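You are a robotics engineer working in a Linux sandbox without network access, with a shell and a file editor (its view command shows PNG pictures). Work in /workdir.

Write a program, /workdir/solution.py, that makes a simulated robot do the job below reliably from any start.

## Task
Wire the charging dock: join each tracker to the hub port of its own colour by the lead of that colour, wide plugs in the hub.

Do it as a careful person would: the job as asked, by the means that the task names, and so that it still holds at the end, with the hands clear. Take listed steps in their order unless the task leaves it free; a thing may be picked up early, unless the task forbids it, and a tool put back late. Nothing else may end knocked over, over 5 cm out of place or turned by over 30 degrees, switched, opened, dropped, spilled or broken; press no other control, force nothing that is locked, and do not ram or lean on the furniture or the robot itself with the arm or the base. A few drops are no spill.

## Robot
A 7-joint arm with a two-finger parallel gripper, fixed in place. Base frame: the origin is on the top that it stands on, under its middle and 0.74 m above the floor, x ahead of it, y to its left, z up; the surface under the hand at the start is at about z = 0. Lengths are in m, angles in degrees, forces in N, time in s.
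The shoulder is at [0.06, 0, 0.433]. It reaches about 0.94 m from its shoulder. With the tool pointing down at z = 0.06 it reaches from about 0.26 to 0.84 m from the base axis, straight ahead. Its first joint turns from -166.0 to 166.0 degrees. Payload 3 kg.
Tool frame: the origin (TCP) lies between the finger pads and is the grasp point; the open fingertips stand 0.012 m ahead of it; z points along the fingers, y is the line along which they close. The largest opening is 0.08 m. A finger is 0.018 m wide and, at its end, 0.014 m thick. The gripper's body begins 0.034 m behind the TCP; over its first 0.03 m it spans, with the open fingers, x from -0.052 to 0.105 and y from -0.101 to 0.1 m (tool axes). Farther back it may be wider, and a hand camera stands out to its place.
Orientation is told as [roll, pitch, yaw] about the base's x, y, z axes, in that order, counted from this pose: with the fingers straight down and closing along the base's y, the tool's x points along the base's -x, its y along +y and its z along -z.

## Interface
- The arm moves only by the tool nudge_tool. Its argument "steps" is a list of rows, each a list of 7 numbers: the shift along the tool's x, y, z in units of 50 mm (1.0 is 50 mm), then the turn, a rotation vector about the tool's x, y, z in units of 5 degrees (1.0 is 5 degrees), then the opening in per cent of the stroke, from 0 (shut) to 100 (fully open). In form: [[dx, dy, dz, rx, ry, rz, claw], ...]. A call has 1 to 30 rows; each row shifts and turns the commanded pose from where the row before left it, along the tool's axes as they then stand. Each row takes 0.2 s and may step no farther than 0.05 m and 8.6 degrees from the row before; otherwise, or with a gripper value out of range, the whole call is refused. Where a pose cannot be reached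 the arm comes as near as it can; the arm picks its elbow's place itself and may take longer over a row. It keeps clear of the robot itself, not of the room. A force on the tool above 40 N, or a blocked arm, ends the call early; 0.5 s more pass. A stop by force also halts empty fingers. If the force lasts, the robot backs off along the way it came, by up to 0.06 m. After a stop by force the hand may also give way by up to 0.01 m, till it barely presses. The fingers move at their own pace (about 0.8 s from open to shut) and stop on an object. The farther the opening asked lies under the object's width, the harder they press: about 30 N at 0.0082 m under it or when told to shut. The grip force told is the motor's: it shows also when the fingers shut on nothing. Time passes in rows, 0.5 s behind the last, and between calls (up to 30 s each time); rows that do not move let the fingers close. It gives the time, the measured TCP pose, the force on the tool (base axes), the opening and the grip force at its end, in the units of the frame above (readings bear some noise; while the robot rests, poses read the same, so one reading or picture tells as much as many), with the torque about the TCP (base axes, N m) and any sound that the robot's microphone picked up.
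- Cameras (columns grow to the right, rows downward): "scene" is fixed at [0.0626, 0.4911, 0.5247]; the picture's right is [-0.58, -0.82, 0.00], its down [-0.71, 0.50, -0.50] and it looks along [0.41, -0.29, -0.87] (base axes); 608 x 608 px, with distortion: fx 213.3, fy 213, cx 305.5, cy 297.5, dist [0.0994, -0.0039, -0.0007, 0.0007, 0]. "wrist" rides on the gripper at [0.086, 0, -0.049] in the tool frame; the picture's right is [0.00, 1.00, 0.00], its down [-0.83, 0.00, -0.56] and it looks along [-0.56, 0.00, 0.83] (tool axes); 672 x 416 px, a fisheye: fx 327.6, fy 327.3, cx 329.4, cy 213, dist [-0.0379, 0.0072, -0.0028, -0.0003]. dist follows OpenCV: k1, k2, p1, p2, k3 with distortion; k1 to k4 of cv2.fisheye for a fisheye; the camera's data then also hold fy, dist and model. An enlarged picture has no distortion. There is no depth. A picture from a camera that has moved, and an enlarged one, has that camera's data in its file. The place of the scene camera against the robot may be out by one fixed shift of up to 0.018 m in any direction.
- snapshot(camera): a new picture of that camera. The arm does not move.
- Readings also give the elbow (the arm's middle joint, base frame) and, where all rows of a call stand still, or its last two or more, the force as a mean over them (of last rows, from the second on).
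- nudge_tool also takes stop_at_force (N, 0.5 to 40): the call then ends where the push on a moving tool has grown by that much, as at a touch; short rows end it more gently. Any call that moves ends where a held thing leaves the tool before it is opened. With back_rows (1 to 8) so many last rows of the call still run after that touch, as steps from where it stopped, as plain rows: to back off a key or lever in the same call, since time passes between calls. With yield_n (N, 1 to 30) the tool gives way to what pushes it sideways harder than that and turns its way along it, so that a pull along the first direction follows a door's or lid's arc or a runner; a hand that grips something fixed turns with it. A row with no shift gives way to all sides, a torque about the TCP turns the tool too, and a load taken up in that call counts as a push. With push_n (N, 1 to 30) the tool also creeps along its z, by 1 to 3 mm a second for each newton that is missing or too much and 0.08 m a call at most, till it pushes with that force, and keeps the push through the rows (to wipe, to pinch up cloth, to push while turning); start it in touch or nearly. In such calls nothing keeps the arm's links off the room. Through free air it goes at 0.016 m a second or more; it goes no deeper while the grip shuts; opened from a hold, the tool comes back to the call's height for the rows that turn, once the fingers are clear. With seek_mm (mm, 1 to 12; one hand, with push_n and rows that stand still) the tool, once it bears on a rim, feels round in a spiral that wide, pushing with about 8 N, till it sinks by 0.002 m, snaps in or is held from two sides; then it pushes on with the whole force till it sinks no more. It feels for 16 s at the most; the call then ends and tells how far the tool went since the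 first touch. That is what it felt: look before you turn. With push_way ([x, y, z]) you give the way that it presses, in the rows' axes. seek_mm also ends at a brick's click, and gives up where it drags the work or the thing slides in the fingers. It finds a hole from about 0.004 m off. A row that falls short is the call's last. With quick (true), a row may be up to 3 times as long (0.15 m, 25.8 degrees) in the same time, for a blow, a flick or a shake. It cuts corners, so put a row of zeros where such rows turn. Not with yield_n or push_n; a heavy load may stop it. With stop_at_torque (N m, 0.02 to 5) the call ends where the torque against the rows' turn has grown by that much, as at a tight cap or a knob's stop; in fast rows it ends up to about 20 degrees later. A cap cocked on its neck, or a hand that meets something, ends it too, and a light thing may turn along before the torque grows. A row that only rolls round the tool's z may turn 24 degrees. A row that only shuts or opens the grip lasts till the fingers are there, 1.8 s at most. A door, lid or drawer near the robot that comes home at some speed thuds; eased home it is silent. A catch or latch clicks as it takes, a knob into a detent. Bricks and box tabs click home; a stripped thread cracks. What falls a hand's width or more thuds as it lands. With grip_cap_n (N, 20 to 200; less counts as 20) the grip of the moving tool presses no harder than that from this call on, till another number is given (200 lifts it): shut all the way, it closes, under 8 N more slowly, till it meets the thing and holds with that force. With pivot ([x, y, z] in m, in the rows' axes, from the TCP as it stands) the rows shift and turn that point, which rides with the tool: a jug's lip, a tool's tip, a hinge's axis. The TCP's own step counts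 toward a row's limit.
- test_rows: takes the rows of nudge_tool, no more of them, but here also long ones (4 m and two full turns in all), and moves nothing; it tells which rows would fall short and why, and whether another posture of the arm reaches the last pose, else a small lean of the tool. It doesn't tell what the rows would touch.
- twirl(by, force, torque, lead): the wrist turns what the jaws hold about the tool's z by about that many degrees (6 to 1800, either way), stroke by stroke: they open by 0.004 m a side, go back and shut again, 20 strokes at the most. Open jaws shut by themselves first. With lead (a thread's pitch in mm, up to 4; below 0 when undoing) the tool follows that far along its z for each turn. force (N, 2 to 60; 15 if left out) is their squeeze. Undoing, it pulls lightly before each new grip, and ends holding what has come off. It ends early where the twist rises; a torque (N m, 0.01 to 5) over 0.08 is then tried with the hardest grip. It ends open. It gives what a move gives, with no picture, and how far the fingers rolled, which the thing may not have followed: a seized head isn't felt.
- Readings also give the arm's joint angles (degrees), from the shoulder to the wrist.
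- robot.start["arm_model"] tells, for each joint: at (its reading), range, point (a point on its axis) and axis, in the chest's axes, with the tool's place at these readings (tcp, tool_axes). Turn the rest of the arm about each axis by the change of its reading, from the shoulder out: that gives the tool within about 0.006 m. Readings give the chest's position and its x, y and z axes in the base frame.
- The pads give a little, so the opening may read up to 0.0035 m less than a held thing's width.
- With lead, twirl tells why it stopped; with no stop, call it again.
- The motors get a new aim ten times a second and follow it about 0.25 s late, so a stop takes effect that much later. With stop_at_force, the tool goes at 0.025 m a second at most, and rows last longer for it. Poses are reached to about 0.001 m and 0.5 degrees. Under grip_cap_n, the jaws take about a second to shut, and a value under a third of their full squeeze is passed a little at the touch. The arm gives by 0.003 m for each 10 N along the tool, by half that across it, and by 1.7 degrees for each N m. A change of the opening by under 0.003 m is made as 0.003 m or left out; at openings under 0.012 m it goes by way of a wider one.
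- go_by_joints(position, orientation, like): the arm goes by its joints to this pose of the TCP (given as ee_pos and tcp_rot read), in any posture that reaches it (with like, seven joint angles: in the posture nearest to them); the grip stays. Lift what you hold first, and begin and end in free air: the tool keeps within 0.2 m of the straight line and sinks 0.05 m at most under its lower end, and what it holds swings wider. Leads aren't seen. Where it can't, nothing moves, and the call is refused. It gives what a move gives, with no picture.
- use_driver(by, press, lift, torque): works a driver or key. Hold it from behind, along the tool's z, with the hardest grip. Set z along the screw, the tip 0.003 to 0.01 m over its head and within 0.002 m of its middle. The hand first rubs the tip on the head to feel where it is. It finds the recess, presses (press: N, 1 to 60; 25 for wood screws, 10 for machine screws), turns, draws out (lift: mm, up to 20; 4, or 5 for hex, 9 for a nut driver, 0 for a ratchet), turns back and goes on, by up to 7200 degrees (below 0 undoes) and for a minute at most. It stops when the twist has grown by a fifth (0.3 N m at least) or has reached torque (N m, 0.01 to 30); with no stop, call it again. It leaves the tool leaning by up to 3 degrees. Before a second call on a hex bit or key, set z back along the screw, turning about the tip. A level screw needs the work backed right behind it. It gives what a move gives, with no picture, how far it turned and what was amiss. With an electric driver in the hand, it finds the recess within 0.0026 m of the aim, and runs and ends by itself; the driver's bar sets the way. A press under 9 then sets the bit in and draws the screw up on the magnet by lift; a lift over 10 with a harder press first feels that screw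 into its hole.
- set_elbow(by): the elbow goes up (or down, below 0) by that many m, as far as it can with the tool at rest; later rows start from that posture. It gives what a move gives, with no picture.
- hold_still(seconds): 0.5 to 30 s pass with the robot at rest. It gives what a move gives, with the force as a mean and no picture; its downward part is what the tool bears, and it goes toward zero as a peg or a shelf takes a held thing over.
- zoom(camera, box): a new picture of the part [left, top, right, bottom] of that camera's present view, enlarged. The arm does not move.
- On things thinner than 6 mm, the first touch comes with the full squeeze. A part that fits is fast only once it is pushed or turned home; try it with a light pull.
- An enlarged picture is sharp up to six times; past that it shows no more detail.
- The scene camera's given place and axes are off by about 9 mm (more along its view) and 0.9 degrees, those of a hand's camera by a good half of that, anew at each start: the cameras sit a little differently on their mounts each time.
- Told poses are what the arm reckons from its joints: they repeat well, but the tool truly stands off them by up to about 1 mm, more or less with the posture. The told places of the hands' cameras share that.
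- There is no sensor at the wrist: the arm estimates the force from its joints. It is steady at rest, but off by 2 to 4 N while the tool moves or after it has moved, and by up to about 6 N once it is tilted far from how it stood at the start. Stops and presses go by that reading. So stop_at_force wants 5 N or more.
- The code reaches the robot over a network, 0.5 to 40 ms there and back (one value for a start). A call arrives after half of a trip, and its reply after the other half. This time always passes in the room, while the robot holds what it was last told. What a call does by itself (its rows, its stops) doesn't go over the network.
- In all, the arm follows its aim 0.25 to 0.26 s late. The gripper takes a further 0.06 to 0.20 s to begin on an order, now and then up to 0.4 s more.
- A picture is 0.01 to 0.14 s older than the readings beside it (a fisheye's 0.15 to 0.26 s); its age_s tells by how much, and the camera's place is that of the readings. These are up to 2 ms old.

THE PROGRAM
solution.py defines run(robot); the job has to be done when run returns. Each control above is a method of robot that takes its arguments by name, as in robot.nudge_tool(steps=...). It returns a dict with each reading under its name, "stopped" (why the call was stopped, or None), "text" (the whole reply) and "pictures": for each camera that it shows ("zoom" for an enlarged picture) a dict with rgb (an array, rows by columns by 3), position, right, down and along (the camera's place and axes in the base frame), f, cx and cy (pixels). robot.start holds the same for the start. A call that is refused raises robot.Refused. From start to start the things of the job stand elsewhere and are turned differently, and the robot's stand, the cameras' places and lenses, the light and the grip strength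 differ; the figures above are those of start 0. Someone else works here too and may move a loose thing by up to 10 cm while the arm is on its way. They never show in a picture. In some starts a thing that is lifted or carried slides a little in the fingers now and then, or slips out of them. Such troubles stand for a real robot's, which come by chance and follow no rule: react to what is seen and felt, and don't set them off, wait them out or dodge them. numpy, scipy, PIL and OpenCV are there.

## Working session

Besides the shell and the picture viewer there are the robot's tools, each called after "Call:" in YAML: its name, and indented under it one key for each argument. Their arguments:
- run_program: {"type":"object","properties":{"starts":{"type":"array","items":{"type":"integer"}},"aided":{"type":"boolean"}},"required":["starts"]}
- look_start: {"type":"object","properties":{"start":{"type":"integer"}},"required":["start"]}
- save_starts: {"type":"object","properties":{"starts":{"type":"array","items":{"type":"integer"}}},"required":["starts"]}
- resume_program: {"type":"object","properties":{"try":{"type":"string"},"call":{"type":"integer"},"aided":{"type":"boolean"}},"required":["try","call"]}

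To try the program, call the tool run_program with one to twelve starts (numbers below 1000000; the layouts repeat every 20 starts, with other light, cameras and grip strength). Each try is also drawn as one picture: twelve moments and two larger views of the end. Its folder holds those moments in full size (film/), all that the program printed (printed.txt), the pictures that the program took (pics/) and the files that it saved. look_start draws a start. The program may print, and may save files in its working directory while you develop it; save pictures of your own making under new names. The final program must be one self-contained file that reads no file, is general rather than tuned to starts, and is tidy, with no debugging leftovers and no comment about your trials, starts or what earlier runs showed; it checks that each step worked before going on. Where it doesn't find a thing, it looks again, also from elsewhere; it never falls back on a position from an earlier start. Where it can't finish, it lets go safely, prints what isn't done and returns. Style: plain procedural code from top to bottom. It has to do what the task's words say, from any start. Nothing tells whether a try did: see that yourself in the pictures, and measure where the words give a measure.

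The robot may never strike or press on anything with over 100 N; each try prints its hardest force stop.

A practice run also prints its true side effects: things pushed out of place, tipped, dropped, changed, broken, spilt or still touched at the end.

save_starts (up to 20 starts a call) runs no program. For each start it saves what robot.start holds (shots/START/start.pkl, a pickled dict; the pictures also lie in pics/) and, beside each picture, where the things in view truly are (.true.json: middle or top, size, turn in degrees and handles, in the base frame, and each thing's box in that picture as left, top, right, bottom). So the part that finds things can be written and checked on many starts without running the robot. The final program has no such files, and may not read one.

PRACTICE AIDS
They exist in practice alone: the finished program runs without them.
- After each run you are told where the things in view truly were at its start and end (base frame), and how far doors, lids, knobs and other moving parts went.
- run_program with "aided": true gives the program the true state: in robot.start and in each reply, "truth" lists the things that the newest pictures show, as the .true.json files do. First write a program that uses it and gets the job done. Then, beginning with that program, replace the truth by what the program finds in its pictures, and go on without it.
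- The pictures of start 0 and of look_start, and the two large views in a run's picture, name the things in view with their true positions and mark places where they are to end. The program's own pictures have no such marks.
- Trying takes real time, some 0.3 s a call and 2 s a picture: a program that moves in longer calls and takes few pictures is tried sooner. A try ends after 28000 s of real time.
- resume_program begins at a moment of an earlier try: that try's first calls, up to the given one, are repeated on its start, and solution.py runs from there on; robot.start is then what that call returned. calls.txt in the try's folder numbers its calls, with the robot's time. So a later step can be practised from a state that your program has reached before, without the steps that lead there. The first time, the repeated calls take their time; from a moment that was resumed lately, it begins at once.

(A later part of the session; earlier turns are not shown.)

```bash
cd /workdir; cat src/a_base.py src/b_arm.py
```

```text
"""Wire the charging dock: each lead joins the hub port and the tracker of its colour."""
import functools
import itertools

import cv2
import numpy as np
from scipy import ndimage
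from scipy.optimize import least_squares, linear_sum_assignment
from scipy.spatial.transform import Rotation

UP = np.array([0.0, 0.0, 1.0])
COLOURS = ("red", "yellow", "green", "blue", "white")
HUES = {"red": 3.0, "yellow": 52.0, "green": 125.0, "blue": 217.0}

# The dock's build, in its own frame: x along it, y out of the ports' face, z up from the bench.
HUB_PITCH = 0.029
HUB_TOP = 0.0562
LABEL_WIDTH = 0.0222
TOP_LABEL_Y = (-0.0019, -0.0226)
FRONT_LABEL_Z = (0.0448, 0.0532)
PORT_Z = 0.034
RIMS = {"wide": (0.0139, 0.0063), "narrow": (0.0097, 0.0043)}
FIRST_TRACKER, TRACKER_PITCH = 0.118, 0.072

# The plugs' build: the body's width and thickness, the tip's lead on the body's middle, and where that middle rests.
BODY = {"wide": (0.0158, 0.009), "narrow": (0.0118, 0.009), "on edge": (0.009, 0.013)}
TIP = {"wide": 0.0225, "narrow": 0.020}
SHOULDER = -0.013
COLLAR_HOLD = SHOULDER - 0.0106
COLLAR_END = -0.0225
LYING_Z = 0.0045
SEATED_Y = 0.0147
CORD_LENGTH, CORD_STEP = 0.34, 0.004

# Once the dock is measured, all places are told in its frame. WAY leads into the ports.
WAY = np.array([0.0, -1.0, 0.0])
WAY_YAW = -np.pi / 2
NOSE_UP = np.cross(WAY, UP)
CARRY_Z = 0.09
MAP_CORNER, MAP_CELL, MAP_SHAPE = np.array([-0.42, 0.0]), 0.001, (300, 840)

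# How much it matters to catch a bit of a loose cord, of a plug, or of a cord that is plugged in.
LOOSE, THICK, TIED = 0.24, 0.48, 0.6
MOST_TRIES, MOST_RESEATS, MOST_STEPS = 20, 9, 160
SLANT_FROM = 0.08

# The robot's build: the corner of the plate that it stands on, and its hand in the tool frame.
PLATE_CORNER = np.array([0.156, 0.221, 0.101])
FINGERTIP = 0.012
CAMERA_AT = np.array([0.0855, 0.0, -0.0495])
TOOL_DOWN = np.diag([-1.0, 1.0, -1.0])


def unit(v):
    return v / (np.linalg.norm(v, axis=-1, keepdims=True) + 1e-12)


def spin(rotvec):
    return Rotation.from_rotvec(rotvec).as_matrix()


def heading(angle):
    return np.array([np.cos(angle), np.sin(angle), 0.0])


def angle_between(a, b):
    return np.degrees(np.linalg.norm(Rotation.from_matrix(a.T @ b).as_rotvec()))


# ---------------------------------------------------------------- cameras

def make_view(picture, mount=None):
    """A picture with its camera; mount holds the shift, turn and focal error found by calibration."""
    view = dict(picture)
    view["told_axes"] = Rotation.from_matrix(np.array([picture[k] for k in ("right", "down", "along")]).T).as_matrix()
    return mounted(view, np.zeros(7) if mount is None else mount)


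def mounted(view, mount):
    told = view["told_axes"]
    return dict(view, axes=told @ spin(mount[3:6]), centre=view["position"] + told @ mount[:3],
                focal=view["f"] * (1 + mount[6]))


def lens_radius(view, tangent):
    """Distance from the picture's middle, in focal lengths, of a ray that has this tangent."""
    k = view.get("dist")
    if k is None:
        return tangent
    if view["model"] == "fisheye":
        a = np.arctan(tangent)
        return a * np.polyval([k[3], k[2], k[1], k[0], 1.0], a * a)
    return tangent * np.polyval([k[1], k[0], 1.0], tangent * tangent)


def project(view, points):
    q = (points - view["centre"]) @ view["axes"]
    xy = q[..., :2] / np.maximum(q[..., 2:], 1e-3)
    if view.get("dist") is not None:
        r = np.linalg.norm(xy, axis=-1, keepdims=True) + 1e-9
        xy = xy * lens_radius(view, r) / r
    return xy * view["focal"] + [view["cx"], view["cy"]]


def rays(view, pixels):
    xy = (np.asarray(pixels, float) - [view["cx"], view["cy"]]) / view["focal"]
    if view.get("dist") is not None:
        tangents = np.tan(np.linspace(0, 1.3 if view["model"] == "fisheye" else 1.15, 400))
        r = np.linalg.norm(xy, axis=-1, keepdims=True) + 1e-9
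        xy = xy * np.interp(r, lens_radius(view, tangents), tangents) / r
    return np.concatenate([xy, np.ones_like(xy[..., :1])], -1) @ view["axes"].T


def on_level(view, pixels, z):
    d = rays(view, pixels)
    return view["centre"] + d * (z - view["centre"][2]) / np.minimum(d[..., 2:], -1e-3)


def in_picture(view, pixels, margin=4):
    rows, columns = view["rgb"].shape[:2]
    return (pixels.min(-1) > margin) & (pixels[..., 0] < columns - margin) & (pixels[..., 1] < rows - margin)


def sample(image, pixels):
    """The picture's values at pixels of any shape (..., 2)."""
    flat = pixels.reshape(-1, 2).astype(np.float32)
    padded = np.resize(flat, (len(flat) // 1024 + 1, 1024, 2))
    values = cv2.remap(image, padded[..., 0], padded[..., 1], cv2.INTER_LINEAR, borderMode=cv2.BORDER_REPLICATE)
    return values.reshape(-1, *image.shape[2:])[:len(flat)].reshape(pixels.shape[:-1] + image.shape[2:])


def balanced(rgb):
    """The picture without its colour cast, as floats."""
    image = rgb.astype(np.float32)
    some = image[::6, ::6].reshape(-1, 3)
    top = some.max(1)
    grey = some[(top > 50) & (top < 250) & (some.min(1) > 0.65 * top)]
    if len(grey) > 50:
        image /= np.median(grey / grey.mean(1, keepdims=True), axis=0)
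    return image


def hue_masks(image, least=0.25):
    hsv = cv2.cvtColor(image, cv2.COLOR_RGB2HSV)
    strong = (hsv[..., 1] > least) & (hsv[..., 1] * hsv[..., 2] > 20)
    return {name: strong & (np.abs((hsv[..., 0] - hue + 180) % 360 - 180) < 23) for name, hue in HUES.items()}


# ---------------------------------------------------------------- the arm

def tool_axes(way, tilt, roll=0.0):
    """Fingers leaning by tilt degrees from straight down toward the level direction way, camera ahead, rolled about way."""
    t = np.radians(tilt)
    x, z = way * np.cos(t) + UP * np.sin(t), way * np.sin(t) - UP * np.cos(t)
    return spin(way * np.radians(roll)) @ np.array([x, np.cross(z, x), z]).T


def tcp_of(tip, axes):
    """The TCP's place with the fingertips' middle at tip."""
    return tip - FINGERTIP * axes[:, 2]


def note(arm, reply):
    """Keep the readings of a reply, in the frame that the arm works in."""
    arm["reply"] = reply
    arm["pos"] = (np.array(reply["ee_pos"], float) - arm["origin"]) @ arm["frame"]
    arm["axes"] = arm["frame"].T @ Rotation.from_euler("xyz", reply["tcp_rot"], degrees=True).as_matrix() @ TOOL_DOWN
    arm["width"] = reply["gripper_width"]
    arm["popped"] |= "pop" in str(reply.get("heard", ""))
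    if reply["stopped"] or "aim" not in arm:
        arm["aim"], arm["aim_axes"] = arm["pos"], arm["axes"]
    return reply


def work_from(arm, origin, frame):
    """Leave the base frame for one with this origin and these axes."""
    arm["aim"], arm["aim_axes"] = (arm["aim"] - origin) @ frame, frame.T @ arm["aim_axes"]
    arm["origin"], arm["frame"] = origin, frame
    note(arm, arm["reply"])


def leg(pos=None, axes=None, opening=None, step=0.045, rows=1):
    """One stretch of a move; what is left out stays as it is."""
    return pos, axes, opening, step, rows


def rows_of(arm, legs, most_turn):
    """The rows that run these legs, and the commanded pose and opening after each."""
    rows, aims = [], []
    pos, axes, opening = arm["aim"], arm["aim_axes"], arm["opening"]
    for to, to_axes, to_opening, step, least in legs:
        to, to_axes = pos if to is None else to, axes if to_axes is None else to_axes
        opening = opening if to_opening is None else to_opening
        turn = Rotation.from_matrix(axes.T @ to_axes).as_rotvec()
        count = int(np.ceil(max(least, np.linalg.norm(to - pos) / step, np.degrees(np.linalg.norm(turn)) / most_turn)))
        shift = (to - pos) / count
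        for _ in range(count):
            rows.append(np.r_[axes.T @ shift / 0.05, np.degrees(turn) / count / 5, opening / 0.0008].tolist())
            pos, axes = pos + shift, axes @ spin(turn / count)
            aims.append((pos, axes, opening))
    return rows, aims


def in_reach(arm, *poses):
    """Whether the arm could pass through these poses in turn."""
    rows, _ = rows_of(arm, [leg(pos, axes, step=1.0) for pos, axes in poses], 60)
    text = arm["robot"].test_rows(steps=rows)["text"]
    return "every row is in reach" in text


def move(arm, *legs, **options):
    """Run the legs, in as few calls as may be. False where the arm was stopped."""
    rows, aims = rows_of(arm, legs, 8.3)
    arm["heard"] = ""
    for first in range(0, len(rows), 30):
        arm["aim"], arm["aim_axes"], arm["opening"] = aims[min(first + 30, len(rows)) - 1]
        reply = note(arm, arm["robot"].nudge_tool(steps=rows[first:first + 30], **options))
        arm["heard"] += str(reply.get("heard", ""))
        if reply["stopped"]:
            return False
    return True


def fly(arm, *legs):
    """A move that ends in free air, where the measured pose has to agree with the commanded one."""
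    done = move(arm, *legs)
    arrived = np.linalg.norm(arm["pos"] - arm["aim"]) < 0.004 and angle_between(arm["axes"], arm["aim_axes"]) < 2.5
    share = 0.6 if arrived else 1.0
    arm["aim"] = arm["aim"] + share * (arm["pos"] - arm["aim"])
    arm["aim_axes"] = arm["aim_axes"] @ spin(share * Rotation.from_matrix(arm["aim_axes"].T @ arm["axes"]).as_rotvec())
    return done and arrived


def above(pos, z=CARRY_Z):
    return np.array([pos[0], pos[1], z])


def rise(arm):
    """The legs, if any, that bring the hand straight up to where it may travel."""
    return [leg(above(arm["aim"]), step=0.025)] if arm["aim"][2] < CARRY_Z - 0.01 else []


def look(arm, size=None, middle=(330, 208)):
    """A picture from the hand: the whole of it, or a square of that size enlarged."""
    if size is None:
        picture = arm["robot"].snapshot(camera="wrist")["pictures"]["wrist"]
    else:
        left, top = int(np.clip(middle[0] - size / 2, 0, 672 - size)), int(np.clip(middle[1] - size / 2, 0, 416 - size))
        picture = arm["robot"].zoom(camera="wrist", box=[left, top, left + size, top + size])["pictures"]["zoom"]
    view = make_view(picture, arm["mount"])
    return dict(view, centre=(view["centre"] - arm["origin"]) @ arm["frame"], axes=arm["frame"].T @ view["axes"],
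                tool=arm["pos"], tool_axes=arm["axes"])


def camera_to(arm, place, way, tilt):
    """Bring the hand's camera to that place and let the arm come to rest."""
    axes = tool_axes(way, tilt)
    return fly(arm, *rise(arm), leg(place - axes @ CAMERA_AT, axes), leg())
```

```bash
cd /workdir; cat src/c_dock.py src/d_plugs.py
```

```text
# ---------------------------------------------------------------- the dock

def colour_patches(view):
    """Compact coloured patches, as if they lay level with the hub's top: (colour, middle, area)."""
    patches = []
    for colour, mask in hue_masks(balanced(view["rgb"])).items():
        for outline in cv2.findContours(mask.astype(np.uint8), cv2.RETR_EXTERNAL, cv2.CHAIN_APPROX_SIMPLE)[0]:
            if cv2.contourArea(outline) < 12:
                continue
            flat = (on_level(view, outline[:, 0], HUB_TOP)[:, :2] * 1000).astype(np.float32)
            middle, sides, _ = cv2.minAreaRect(flat)
            area = cv2.contourArea(flat)
            if 13 < min(sides) and max(sides) < 52 and area > 0.6 * sides[0] * sides[1]:
                patches.append((colour, np.r_[np.array(middle) / 1000, HUB_TOP], area / 1e6))
    return patches


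def find_hub(view):
    """The row of five labels on the hub's top: its middle, its direction and the colours along it."""
    patches = colour_patches(view)
    labels = [p for p in patches if 0.00022 < p[2] < 0.0008]
    best = None
    for row in itertools.product(*[[p for p in labels if p[0] == colour] for colour in HUES]):
        points = np.array([p[1] for p in row])
        if np.ptp(points, axis=0).max() > 5 * HUB_PITCH:
            continue
        along = np.linalg.svd(points - points.mean(0))[2][0]
        slots = np.round((points @ along - (points @ along).min()) / HUB_PITCH).astype(int)
        if len(set(slots)) < 4 or slots.max() > 4:
            continue
        first = (points - np.outer(slots * HUB_PITCH, along)).mean(0)
        misfit = np.abs(points - first - np.outer(slots * HUB_PITCH, along)).max()
        free = [s for s in range(slots.max() - 4, 5) if s not in slots]
        shades = [sample(view["rgb"], project(view, first + along * s * HUB_PITCH)).min() for s in free]
        slots = np.r_[slots, free[int(np.argmax(shades))]]
        if misfit < 0.006 and (best is None or misfit < best[0]):
            best = (misfit, first + along * slots.mean() * HUB_PITCH, along, [COLOURS[i] for i in np.argsort(slots)])
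    if best is None:
        return None
    _, middle, along, order = best
    # The trackers' discs stand behind the line of the labels, which tells the front from the back.
    out = np.cross(UP, along)
    behind = [(p[1] - middle) @ out for p in patches if p[2] > 0.0007 and abs((p[1] - middle) @ out) < 0.035]
    if not behind:
        return None
    if np.median(behind) > 0:
        along, order = -along, order[::-1]
    return {"middle": middle, "yaw": np.arctan2(along[1], along[0]), "order": order}


def dock_points(pose, local):
    """Points of the dock's frame in the base frame; pose is the hub's front foot and the dock's yaw."""
    return np.asarray(local) @ spin(UP * pose[3]).T + pose[:3]


def rim_corners(x, kind):
    w, h = np.array(RIMS[kind]) / 2
    return [[x - w, 0, PORT_Z - h], [x + w, 0, PORT_Z - h], [x + w, 0, PORT_Z + h], [x - w, 0, PORT_Z + h]]


def hub_outlines():
    """The rectangles printed on the hub, as (corners, is a thin line, lies on the top)."""
    outlines = []
    for x in np.arange(-2, 3) * HUB_PITCH:
        a, b = x - LABEL_WIDTH / 2, x + LABEL_WIDTH / 2
        (y0, y1), (z0, z1) = TOP_LABEL_Y, FRONT_LABEL_Z
        outlines.append(([[a, y0, HUB_TOP], [b, y0, HUB_TOP], [b, y1, HUB_TOP], [a, y1, HUB_TOP]], False, True))
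        outlines.append(([[a, 0, z0], [b, 0, z0], [b, 0, z1], [a, 0, z1]], False, False))
        outlines.append((rim_corners(x, "wide"), True, False))
    return outlines


def outline_marks(view, pose, outlines, reach):
    """Where the rectangles' sides show, within reach pixels: (points on the dock, pixels, normals)."""
    corners = np.array([o[0] for o in outlines])
    sides = np.roll(corners, -1, 1) - corners
    local = (corners[:, :, None] + sides[:, :, None] * np.array([[0.25], [0.5], [0.75]])).reshape(-1, 3)
    thin, on_top = (np.repeat([o[i] for o in outlines], 12) for i in (1, 2))
    pixels = project(view, dock_points(pose, local))
    along = unit(project(view, dock_points(pose, local + np.repeat(sides.reshape(-1, 3), 3, 0) * 0.01)) - pixels)
    outward = pixels - project(view, dock_points(pose, np.repeat(corners.mean(1), 12, 0)))
    normals = along[:, ::-1] * [1, -1]
    half = (outward * normals).sum(1)
    normals *= np.sign(half)[:, None]
    steps = np.arange(-reach - 1, reach + 1.1, 0.25)
    probes = pixels[:, None, None] + normals[:, None, None] * steps[:, None, None] \
        + along[:, None, None] * np.arange(-2, 3)[:, None]
    shade = sample(cv2.GaussianBlur(view["rgb"].max(2).astype(np.float32), (0, 0), 0.8), probes).mean(2)
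    score = np.where(thin[:, None], 4 * shade[:, 4:-4] - 2 * (shade[:, 8:] + shade[:, :-8]), shade[:, :-8] - shade[:, 8:])
    steps, peak = steps[4:-4], score.argmax(1)
    weights = np.maximum(score - 0.6 * score.max(1)[:, None], 0) * (np.abs(steps - steps[peak][:, None]) < 2)
    found = pixels + normals * ((weights * steps).sum(1) / (weights.sum(1) + 1e-9))[:, None]
    facing = unit(view["centre"] - dock_points(pose, local)) @ heading(pose[3] + np.pi / 2)
    good = (score.max(1) > 8) & (peak > 0) & (peak < len(steps) - 1) & in_picture(view, pixels, 8) \
        & (on_top | (facing > 0.4)) & (np.abs(half) > 2)
    return local[good], found[good], normals[good]


def fit_mount(views, marks, mount, pose):
    """The camera's mount and the dock's pose that agree best with the marks of all views."""
    def misfit(x):
        parts = [((project(mounted(view, x[:7]), dock_points(x[7:], local)) - found) * normals).sum(1)
                 for view, (local, found, normals) in zip(views, marks)]
        return np.concatenate(parts + [x[:7] / 0.01])
    fit = least_squares(misfit, np.r_[mount, pose], loss="soft_l1", f_scale=0.5, x_scale=0.001, max_nfev=25)
    return fit.x[:7], fit.x[7:], np.median(np.abs(fit.fun))


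def rim_offset(view, pose, x, kind):
    """How well a port's rim shows near its place on the face, and how far it stands off that place."""
    grid = np.stack(np.meshgrid(np.arange(-60, 61), np.arange(-45, 46)), -1) * 0.0002
    local = np.stack([x + grid[..., 0], 0 * grid[..., 0], PORT_Z + grid[..., 1]], -1)
    pixels = project(view, dock_points(pose, local))
    if not in_picture(view, pixels).all():
        return 0.0, np.zeros(3)
    face = sample(view["rgb"].min(2).astype(np.float32), pixels)
    w, h = np.array(RIMS[kind]) / 2
    edge = np.maximum(np.abs(grid[..., 0]) - w, np.abs(grid[..., 1]) - h)[15:-15, 15:-15]
    score = cv2.matchTemplate(face - cv2.GaussianBlur(face, (0, 0), 8),
                              np.exp(-(edge / 0.0005) ** 2).astype(np.float32), cv2.TM_CCOEFF_NORMED)
    row, column = ndimage.center_of_mass(np.maximum(score - 0.8 * score.max(), 0) + 1e-9)
    return float(score.max()), np.array([column - 15, 0, row - 15]) * 0.0002


def disc_colours(view, pose, x):
    """How much the disc of the tracker at x looks like each colour, by its front part, which the plate never hides."""
    front = np.array([[x + a, b, HUB_TOP] for a in np.linspace(-0.006, 0.006, 9) for b in np.linspace(-0.016, -0.012, 5)])
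    shade = sample(balanced(view["rgb"]), project(view, dock_points(pose, front))).mean(0)
    hue, strength, _ = cv2.cvtColor(shade[None, None], cv2.COLOR_RGB2HSV)[0, 0]
    return [min(strength, 0.4) * (2 * np.cos(np.radians(hue - own)) - 1) for own in HUES.values()] + [0.2 - min(strength, 0.4)]


def search_hub(arm, afresh):
    """The hub as the first pictures show it, else, or when asked afresh, from places round the robot."""
    for camera in () if afresh else ("wrist", "scene"):
        hub = find_hub(make_view(arm["robot"].start["pictures"][camera]))
        if hub:
            return hub
    bearing = np.arctan2(arm["pos"][1], arm["pos"][0])
    for turn in (0, 0.4, -0.4, 0.8, -0.8, 1.2, -1.2):
        camera_to(arm, heading(bearing + turn) * 0.45 + UP * 0.35, heading(bearing + turn - 2.6), 34)
        hub = find_hub(look(arm)) or find_hub(look(arm, 416))
        if hub:
            return hub
    return None


def measure_dock(arm, hub):
    """Calibrate the hand's camera on the hub, take up the dock's frame and give each port's x. None where that fails."""
    yaw, order, middle = hub["yaw"], hub["order"], hub["middle"]
    views, marks = [], []
    for turn, slant, aside in ((-0.7, 30, 0), (0, -15, 0), (0.7, 35, 0), (0, 45, -0.06), (0, 45, 0.06)):
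        way = heading(yaw - np.pi / 2 + turn)
        back = UP * np.cos(np.radians(slant)) - way * np.sin(np.radians(slant))
        camera_to(arm, middle + heading(yaw) * aside + 0.19 * back, way, max(14, slant + 16))
        view = look(arm, 400 if aside else 340, (330, 150))
        seen = find_hub(view)
        if seen and seen["order"] == order:
            middle = seen["middle"]
            local = np.array([[x * HUB_PITCH, np.mean(TOP_LABEL_Y), HUB_TOP] for x in (-2, 0, 2)])
            pose = np.r_[middle - dock_points(np.r_[0, 0, 0, seen["yaw"]], local[1]), seen["yaw"]]
            views.append(view)
            marks.append((np.repeat(local, 2, 0), np.repeat(project(view, dock_points(pose, local)), 2, 0),
                          np.tile(np.eye(2), (3, 1))))
    if len(views) < 4:
        return None
    outlines = hub_outlines()
    mount, pose, error = fit_mount(views, marks, np.zeros(7), pose)
    for reach, chosen in ((10, outlines[::3]), (7, outlines[::3]), (5, outlines[::3]), (3, outlines), (2, outlines)):
        marks = [outline_marks(mounted(view, mount), pose, chosen, reach) for view in views]
        mount, pose, error = fit_mount(views, marks, mount, pose)
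    print("calibration", np.round(mount * 1000, 2), np.round(pose * 1000, 2), round(error, 2), [len(m[0]) for m in marks])  #dbg
    way = heading(pose[3] - np.pi / 2)
    for x in (0.2, -0.2):
        camera_to(arm, dock_points(pose, [x, 0.12, 0.185]), way, 58)
        views.append(look(arm, 360, (330, 150)))
    places = [side * (FIRST_TRACKER + k * TRACKER_PITCH) for side in (-1, 1) for k in range(3)]
    scores = [rim_offset(mounted(views[-2 if x > 0 else -1], mount), pose, x, "narrow")[0] for x in places]
    print("rims", np.round(scores, 2))  #dbg
    places = [places[i] for i in np.argsort(scores)[-5:]]
    outlines += [(rim_corners(x, "narrow"), True, False) for x in places]
    for reach in (4, 3, 2):
        marks = [outline_marks(mounted(view, mount), pose, outlines, reach) for view in views]
        mount, pose, error = fit_mount(views, marks, mount, pose)
    print("calibration", np.round(mount * 1000, 2), np.round(pose * 1000, 2), round(error, 2), [len(m[0]) for m in marks])  #dbg
    if error > 0.8 or sorted(scores)[-5] < 0.4:
        return None
    likeness = np.array([disc_colours(mounted(views[-2 if x > 0 else -1], mount), pose, x) for x in places])
    trackers, colours = linear_sum_assignment(-likeness)
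    print("discs", places, likeness.round(2).tolist())  #dbg
    if likeness[trackers, colours].min() < -0.1:
        return None
    ports = {(colour, "wide"): (k - 2) * HUB_PITCH for k, colour in enumerate(order)}
    ports.update({(COLOURS[colour], "narrow"): places[tracker] for tracker, colour in zip(trackers, colours)})
    arm["mount"] = mount
    work_from(arm, pose[:3], spin(UP * pose[3]))
    return ports


# ---------------------------------------------------------------- seeing plugs

def plug_frames(poses):
    """For poses (x, y, z, yaw, pitch) of a plug's body: its axes toward the tip, to the side and up, as rows."""
    cy, sy, cp, sp = np.cos(poses[..., 3]), np.sin(poses[..., 3]), np.cos(poses[..., 4]), np.sin(poses[..., 4])
    return np.stack([np.stack(row, -1) for row in ((cp * cy, cp * sy, sp), (-sy, cy, 0 * cy), (-sp * cy, -sp * sy, cp))], -2)


@functools.lru_cache(maxsize=None)
def plug_outline(width, thickness, pinch=0.0):
    """Points on the outline of a plug's body and collar, for each side that it is seen from, and their normals.

    Pinch is how much of the body's rear half the pads hide on either side."""
    half, top = width / 2, thickness / 2 - 0.0008
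    points = np.zeros((3, 3, 32, 3))
    for ahead, aside in itertools.product((-1, 0, 1), repeat=2):
        marks = []
        for side in (-1, 1):
            level = -top if side == aside else top
            marks += [(a, side * (half - pinch * (a < 0.002)), level) for a in np.linspace(-0.011, 0.011, 7)]
            marks += [(a, side * (0.0034 + (a - SHOULDER) / 9), 0) for a in (-0.016, -0.018, -0.020)]
            marks += [(SHOULDER, side * (half - b), -top if ahead < 0 else top) for b in (0.0014, 0.0018, 0.0022)]
            marks += [(-SHOULDER, side * b * half, 0.0005 if ahead > 0 else top) for b in (0.15, 0.4, 0.6)]
        points[ahead + 1, aside + 1] = marks
    normals = [normal for side in (-1, 1) for normal in [(0, side, 0)] * 10 + [(-1, 0, 0)] * 3 + [(1, 0, 0)] * 3]
    return points, np.array(normals, float)


def plug_scores(view, evidence, outline, poses, gap, either_way=False):
    """How well the picture shows a plug at each pose, up to 1, by probes that gap inside and outside its outline."""
    frames = plug_frames(poses)
    toward = np.einsum("nij,nj->ni", frames, unit(view["centre"] - poses[:, :3]))
    facing = (toward[:, :2] > 0.1).astype(int) - (toward[:, :2] < -0.1) + 1
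    points, normals = outline[0][facing[:, 0], facing[:, 1]], outline[1]
    probes = np.concatenate([points - normals * gap, points + normals * gap], 1)
    inner, outer = np.split(sample(evidence, project(view, probes @ frames + poses[:, None, :3])), 2, 1)
    contrast = np.abs(inner - outer) if either_way else inner - outer
    return np.tanh(1.5 * np.maximum(contrast, -0.2)).mean(1) / np.tanh(1.5)


def softened(view, evidence, point, blur):
    """The part of the evidence round a point, blurred by that length, with the view that belongs to it."""
    scale = view["focal"] / ((point - view["centre"]) @ view["axes"][:, 2])
    shrink = max(1.0, blur * scale / 2)
    half = int(0.04 * scale / shrink)
    corner = project(view, point) - half * shrink
    part = cv2.warpAffine(evidence, np.c_[np.eye(2) * shrink, corner], (2 * half, 2 * half),
                          flags=cv2.INTER_LINEAR | cv2.WARP_INVERSE_MAP, borderMode=cv2.BORDER_REPLICATE)
    part_view = dict(view, focal=view["focal"] / shrink, cx=(view["cx"] - corner[0]) / shrink, cy=(view["cy"] - corner[1]) / shrink)
    return part_view, cv2.GaussianBlur(part, (0, 0), max(0.3, blur * scale / shrink))


def fit_plug(view, evidence, outline, pose, spread, gaps, stiffness=0.0, either_way=False):
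    """The best pose near the given one, by random search in a shrinking cloud: (score, pose)."""
    random = np.random.default_rng(0)
    first, free = pose, np.asarray(spread, float)
    spread = np.diag(free ** 2)
    for gap in gaps:
        soft = softened(view, evidence, pose[:3], 0.5 * gap)
        for _ in range(2):
            poses = random.multivariate_normal(pose, spread, 50 * np.count_nonzero(free), method="eigh")
            scores = plug_scores(*soft, outline, poses, gap, either_way)
            best = poses[np.argsort(stiffness * (((poses - first) / (free + 1e-9)) ** 2).sum(1) - scores)[:len(poses) // 10]]
            pose, spread = best.mean(0), 0.3 * spread + np.cov(best.T)
    return float(plug_scores(view, evidence, outline, pose[None], 0.0008, either_way)[0]), pose


def lead_evidence(view, distance):
    """For each colour a picture that is 0 on the bench and about 1 on a lead of that colour at that distance."""
    scale = view["focal"] / distance
    image = cv2.GaussianBlur(balanced(view["rgb"]), (0, 0), 0.7)
    hue, strength, value = cv2.split(cv2.cvtColor(image, cv2.COLOR_RGB2HSV))
    strength = np.maximum(strength * np.clip(value / 40, 0, 1) - 0.08, 0)
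    near = np.ones((int(0.0015 * scale) | 1,) * 2, np.uint8)
    coloured = strength / np.maximum(cv2.dilate(strength, near), 0.25)
    evidence = {name: coloured * (np.abs((hue - own + 180) % 360 - 180) < 25) for name, own in HUES.items()}
    light = np.log(image.min(2) + 8)
    size = max(8, int(len(light) / scale / 0.002))
    small, taken = (cv2.resize(a, (size, size), interpolation=cv2.INTER_AREA) for a in (light, coloured))
    bench = np.maximum(cv2.morphologyEx(small + 9 * (taken > 0.1).astype(np.float32), cv2.MORPH_OPEN, np.ones((13, 13), np.uint8)),
                       cv2.medianBlur((small * 40).astype(np.uint8), 21) / np.float32(40))
    above = np.maximum(light - cv2.resize(bench, light.shape[::-1]) - 0.03, 0) * (strength < 0.1)
    evidence["white"] = above / np.maximum(cv2.dilate(above, near), 0.13)
    evidence["light"] = light / 0.2
    return evidence


def white_cords(light, coloured, scale):
    """A picture that is about 1 on thin bright lines with darker, colourless bench on both sides."""
    shrink = min(1.0, 1 / (0.0006 * scale))
    small, taken = (cv2.resize(a, None, fx=shrink, fy=shrink, interpolation=cv2.INTER_AREA) for a in (light, coloured))
    taken = 5 * np.minimum(taken * 4, 1)
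    y, x = np.mgrid[-14:15, -14:15] / (scale * shrink)
    ridge = np.zeros_like(small)
    for angle in np.arange(10) * np.pi / 10:
        along, across = x * np.cos(angle) + y * np.sin(angle), y * np.cos(angle) - x * np.sin(angle)
        strips = [np.exp(-(along / 0.003) ** 2 - ((across - offset) / 0.0006) ** 2) for offset in (0, -0.0034, 0.0034)]
        middle, left, right = (cv2.filter2D(small + sign * taken, -1, strip / strip.sum()) for strip, sign in zip(strips, (-1, 1, 1)))
        ridge = np.maximum(ridge, middle - np.maximum(left, right))
    return np.minimum(cv2.resize(ridge, light.shape[::-1]) / 0.675, 1)


def hide(view, image, corners):
    """Blank the part of a picture that a convex body with these corners covers."""
    pixels = np.clip(project(view, np.asarray(corners)), -8000, 8000).astype(np.int32)
    cv2.fillConvexPoly(image, cv2.convexHull(pixels), 0)


def box_corners(xs, ys, zs):
    return np.array(list(itertools.product(xs, ys, zs)), float)


def bench_evidence(view):
    """The evidence of a picture from above. Its layer clear is 0 where the dock or the hand hides the bench.

    Under cords it has a layer for each colour that leaves out the bench's pale patches, and with them the white plugs."""
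    evidence = lead_evidence(view, view["centre"][2])
    clear = np.ones_like(evidence["light"])
    hide(view, clear, box_corners((-0.30, 0.30), (-0.2, 0.0005), (0, HUB_TOP)))
    hide(view, clear, box_corners((-0.05, 0.011), (-0.11, 0.11), (-0.03, 0.013)) @ view["tool_axes"].T + view["tool"])
    cords = {name: evidence[name] * clear for name in HUES}
    cords["white"] = clear * white_cords(evidence["light"], np.max([evidence[name] for name in HUES], 0), view["focal"] / view["centre"][2])
    return dict(evidence, clear=clear, cords=cords)


def find_plugs(view, evidence, colour, seats):
    """The loose plugs that the evidence of one colour shows; seats are the places of this colour's seated plugs."""
    loose = evidence[colour] * evidence["clear"]
    for x in seats:
        hide(view, loose, box_corners((x - 0.009, x + 0.009), (0, 0.032), (0.030, 0.038)))
    scale = view["focal"] / view["centre"][2]
    solid = (cv2.GaussianBlur(loose, (0, 0), 0.0006 * scale) > 0.5).astype(np.uint8)
    depth = cv2.distanceTransform(solid, cv2.DIST_L2, 3) / scale
    turns, shifts = (g.ravel() for g in np.meshgrid(np.radians(np.arange(0, 360, 10)), np.arange(-3, 4) * 0.003))
    thinner = 0.0004 + 1.2 / scale if colour == "white" else -0.0004
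    found = []
    for _ in range(10 if colour == "white" else 4):
        row, column = np.unravel_index(depth.argmax(), depth.shape)
        if depth[row, column] < 0.0034:
            break
        cv2.circle(depth, (int(column), int(row)), int(0.016 * scale), 0, -1)
        point = on_level(view, [column, row], 0.007)
        poses = np.c_[point[:2] + shifts[:, None] * np.c_[np.cos(turns), np.sin(turns)], 0 * turns + LYING_Z, turns, 0 * turns]
        soft = softened(view, loose, point, 0.001)
        fits = {}
        for shape, (width, thickness) in BODY.items():
            outline = plug_outline(round(width - thinner, 4), thickness)
            scores = plug_scores(*soft, outline, poses, 0.002)
            fits[shape] = (0.0, None)
            if scores.max() > 0.4:
                fits[shape] = fit_plug(view, loose, outline, poses[scores.argmax()], [0.0015, 0.0015, 0, 0.08, 0], (0.0012, 0.0006))
        shape = max(fits, key=lambda name: fits[name][0])
        if fits[shape][0] > 0.4:
            found.append({"colour": colour, "score": fits[shape][0], "pose": fits[shape][1], "on edge": shape == "on edge",
                          "wideness": fits["wide"][0] - fits["narrow"][0]})
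    return found


def hanging(places):
    """The places, each at the height at which a cord from a seated plug would pass it."""
    return np.concatenate([places[..., :2], np.interp(places[..., 1:2], (0.045, 0.09, 0.16), (PORT_Z, 0.025, 0.005))], -1)


def lying(places):
    return np.concatenate([places[..., :2], np.full_like(places[..., :1], 0.004)], -1)


def cord_layer(view, evidence, colour, without):
    """The evidence of one colour's cord, blanked along these places."""
    layer = evidence["cords"][colour].copy()
    for place in without:
        hide(view, layer, place + box_corners((-0.0035, 0.0035), (-0.0035, 0.0035), (0,)))
    return layer


def follow_cord(view, evidence, colour, pose, level, length, without=()):
    """Trace the cord of a plug at this pose, up to a long gap: its places, its directions, and where it is seen."""
    soft = cv2.GaussianBlur(cord_layer(view, evidence, colour, without), (0, 0), 0.001 * view["focal"] / view["centre"][2])
    rear = pose[:3] + COLLAR_END * heading(pose[3])
    start = on_level(view, project(view, rear), level(rear)[2])
    bends = np.linspace(-0.24, 0.24, 7)
    paths, scores = np.array([[[start[0], start[1], pose[3] + np.pi, 1.0]]]), np.zeros(1)
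    for _ in range(int(length / CORD_STEP)):
        angles = (paths[:, -1, 2:3] + bends).ravel()
        places = np.repeat(paths[:, -1, :2], len(bends), 0) + CORD_STEP * np.c_[np.cos(angles), np.sin(angles)]
        pixels = project(view, level(places))
        in_view = in_picture(view, pixels) & (sample(evidence["clear"], pixels) > 0.5)
        seen = sample(soft, pixels) * in_view
        totals = (scores[:, None] - 3 * bends ** 2).ravel() + np.where(in_view, np.minimum(seen, 0.8), 0.4 * (places[:, 1] > 0.01))
        order = np.argsort(-totals)
        unlike = np.unique(np.round(np.c_[places / 0.0015, angles / 0.08])[order], axis=0, return_index=True)[1]
        kept = order[np.sort(unlike)[:400]]
        paths, scores = np.concatenate([paths[kept // len(bends)], np.c_[places, angles, seen][kept, None]], 1), totals[kept]
    shown = np.flatnonzero(paths[0, :, 3] > 0.45)
    path = paths[0, :shown[np.argmax(np.diff(shown, append=np.inf) > 10)] + 1]
    return level(path[:, :2]), path[:, 2], path[:, 3] > 0.45
```

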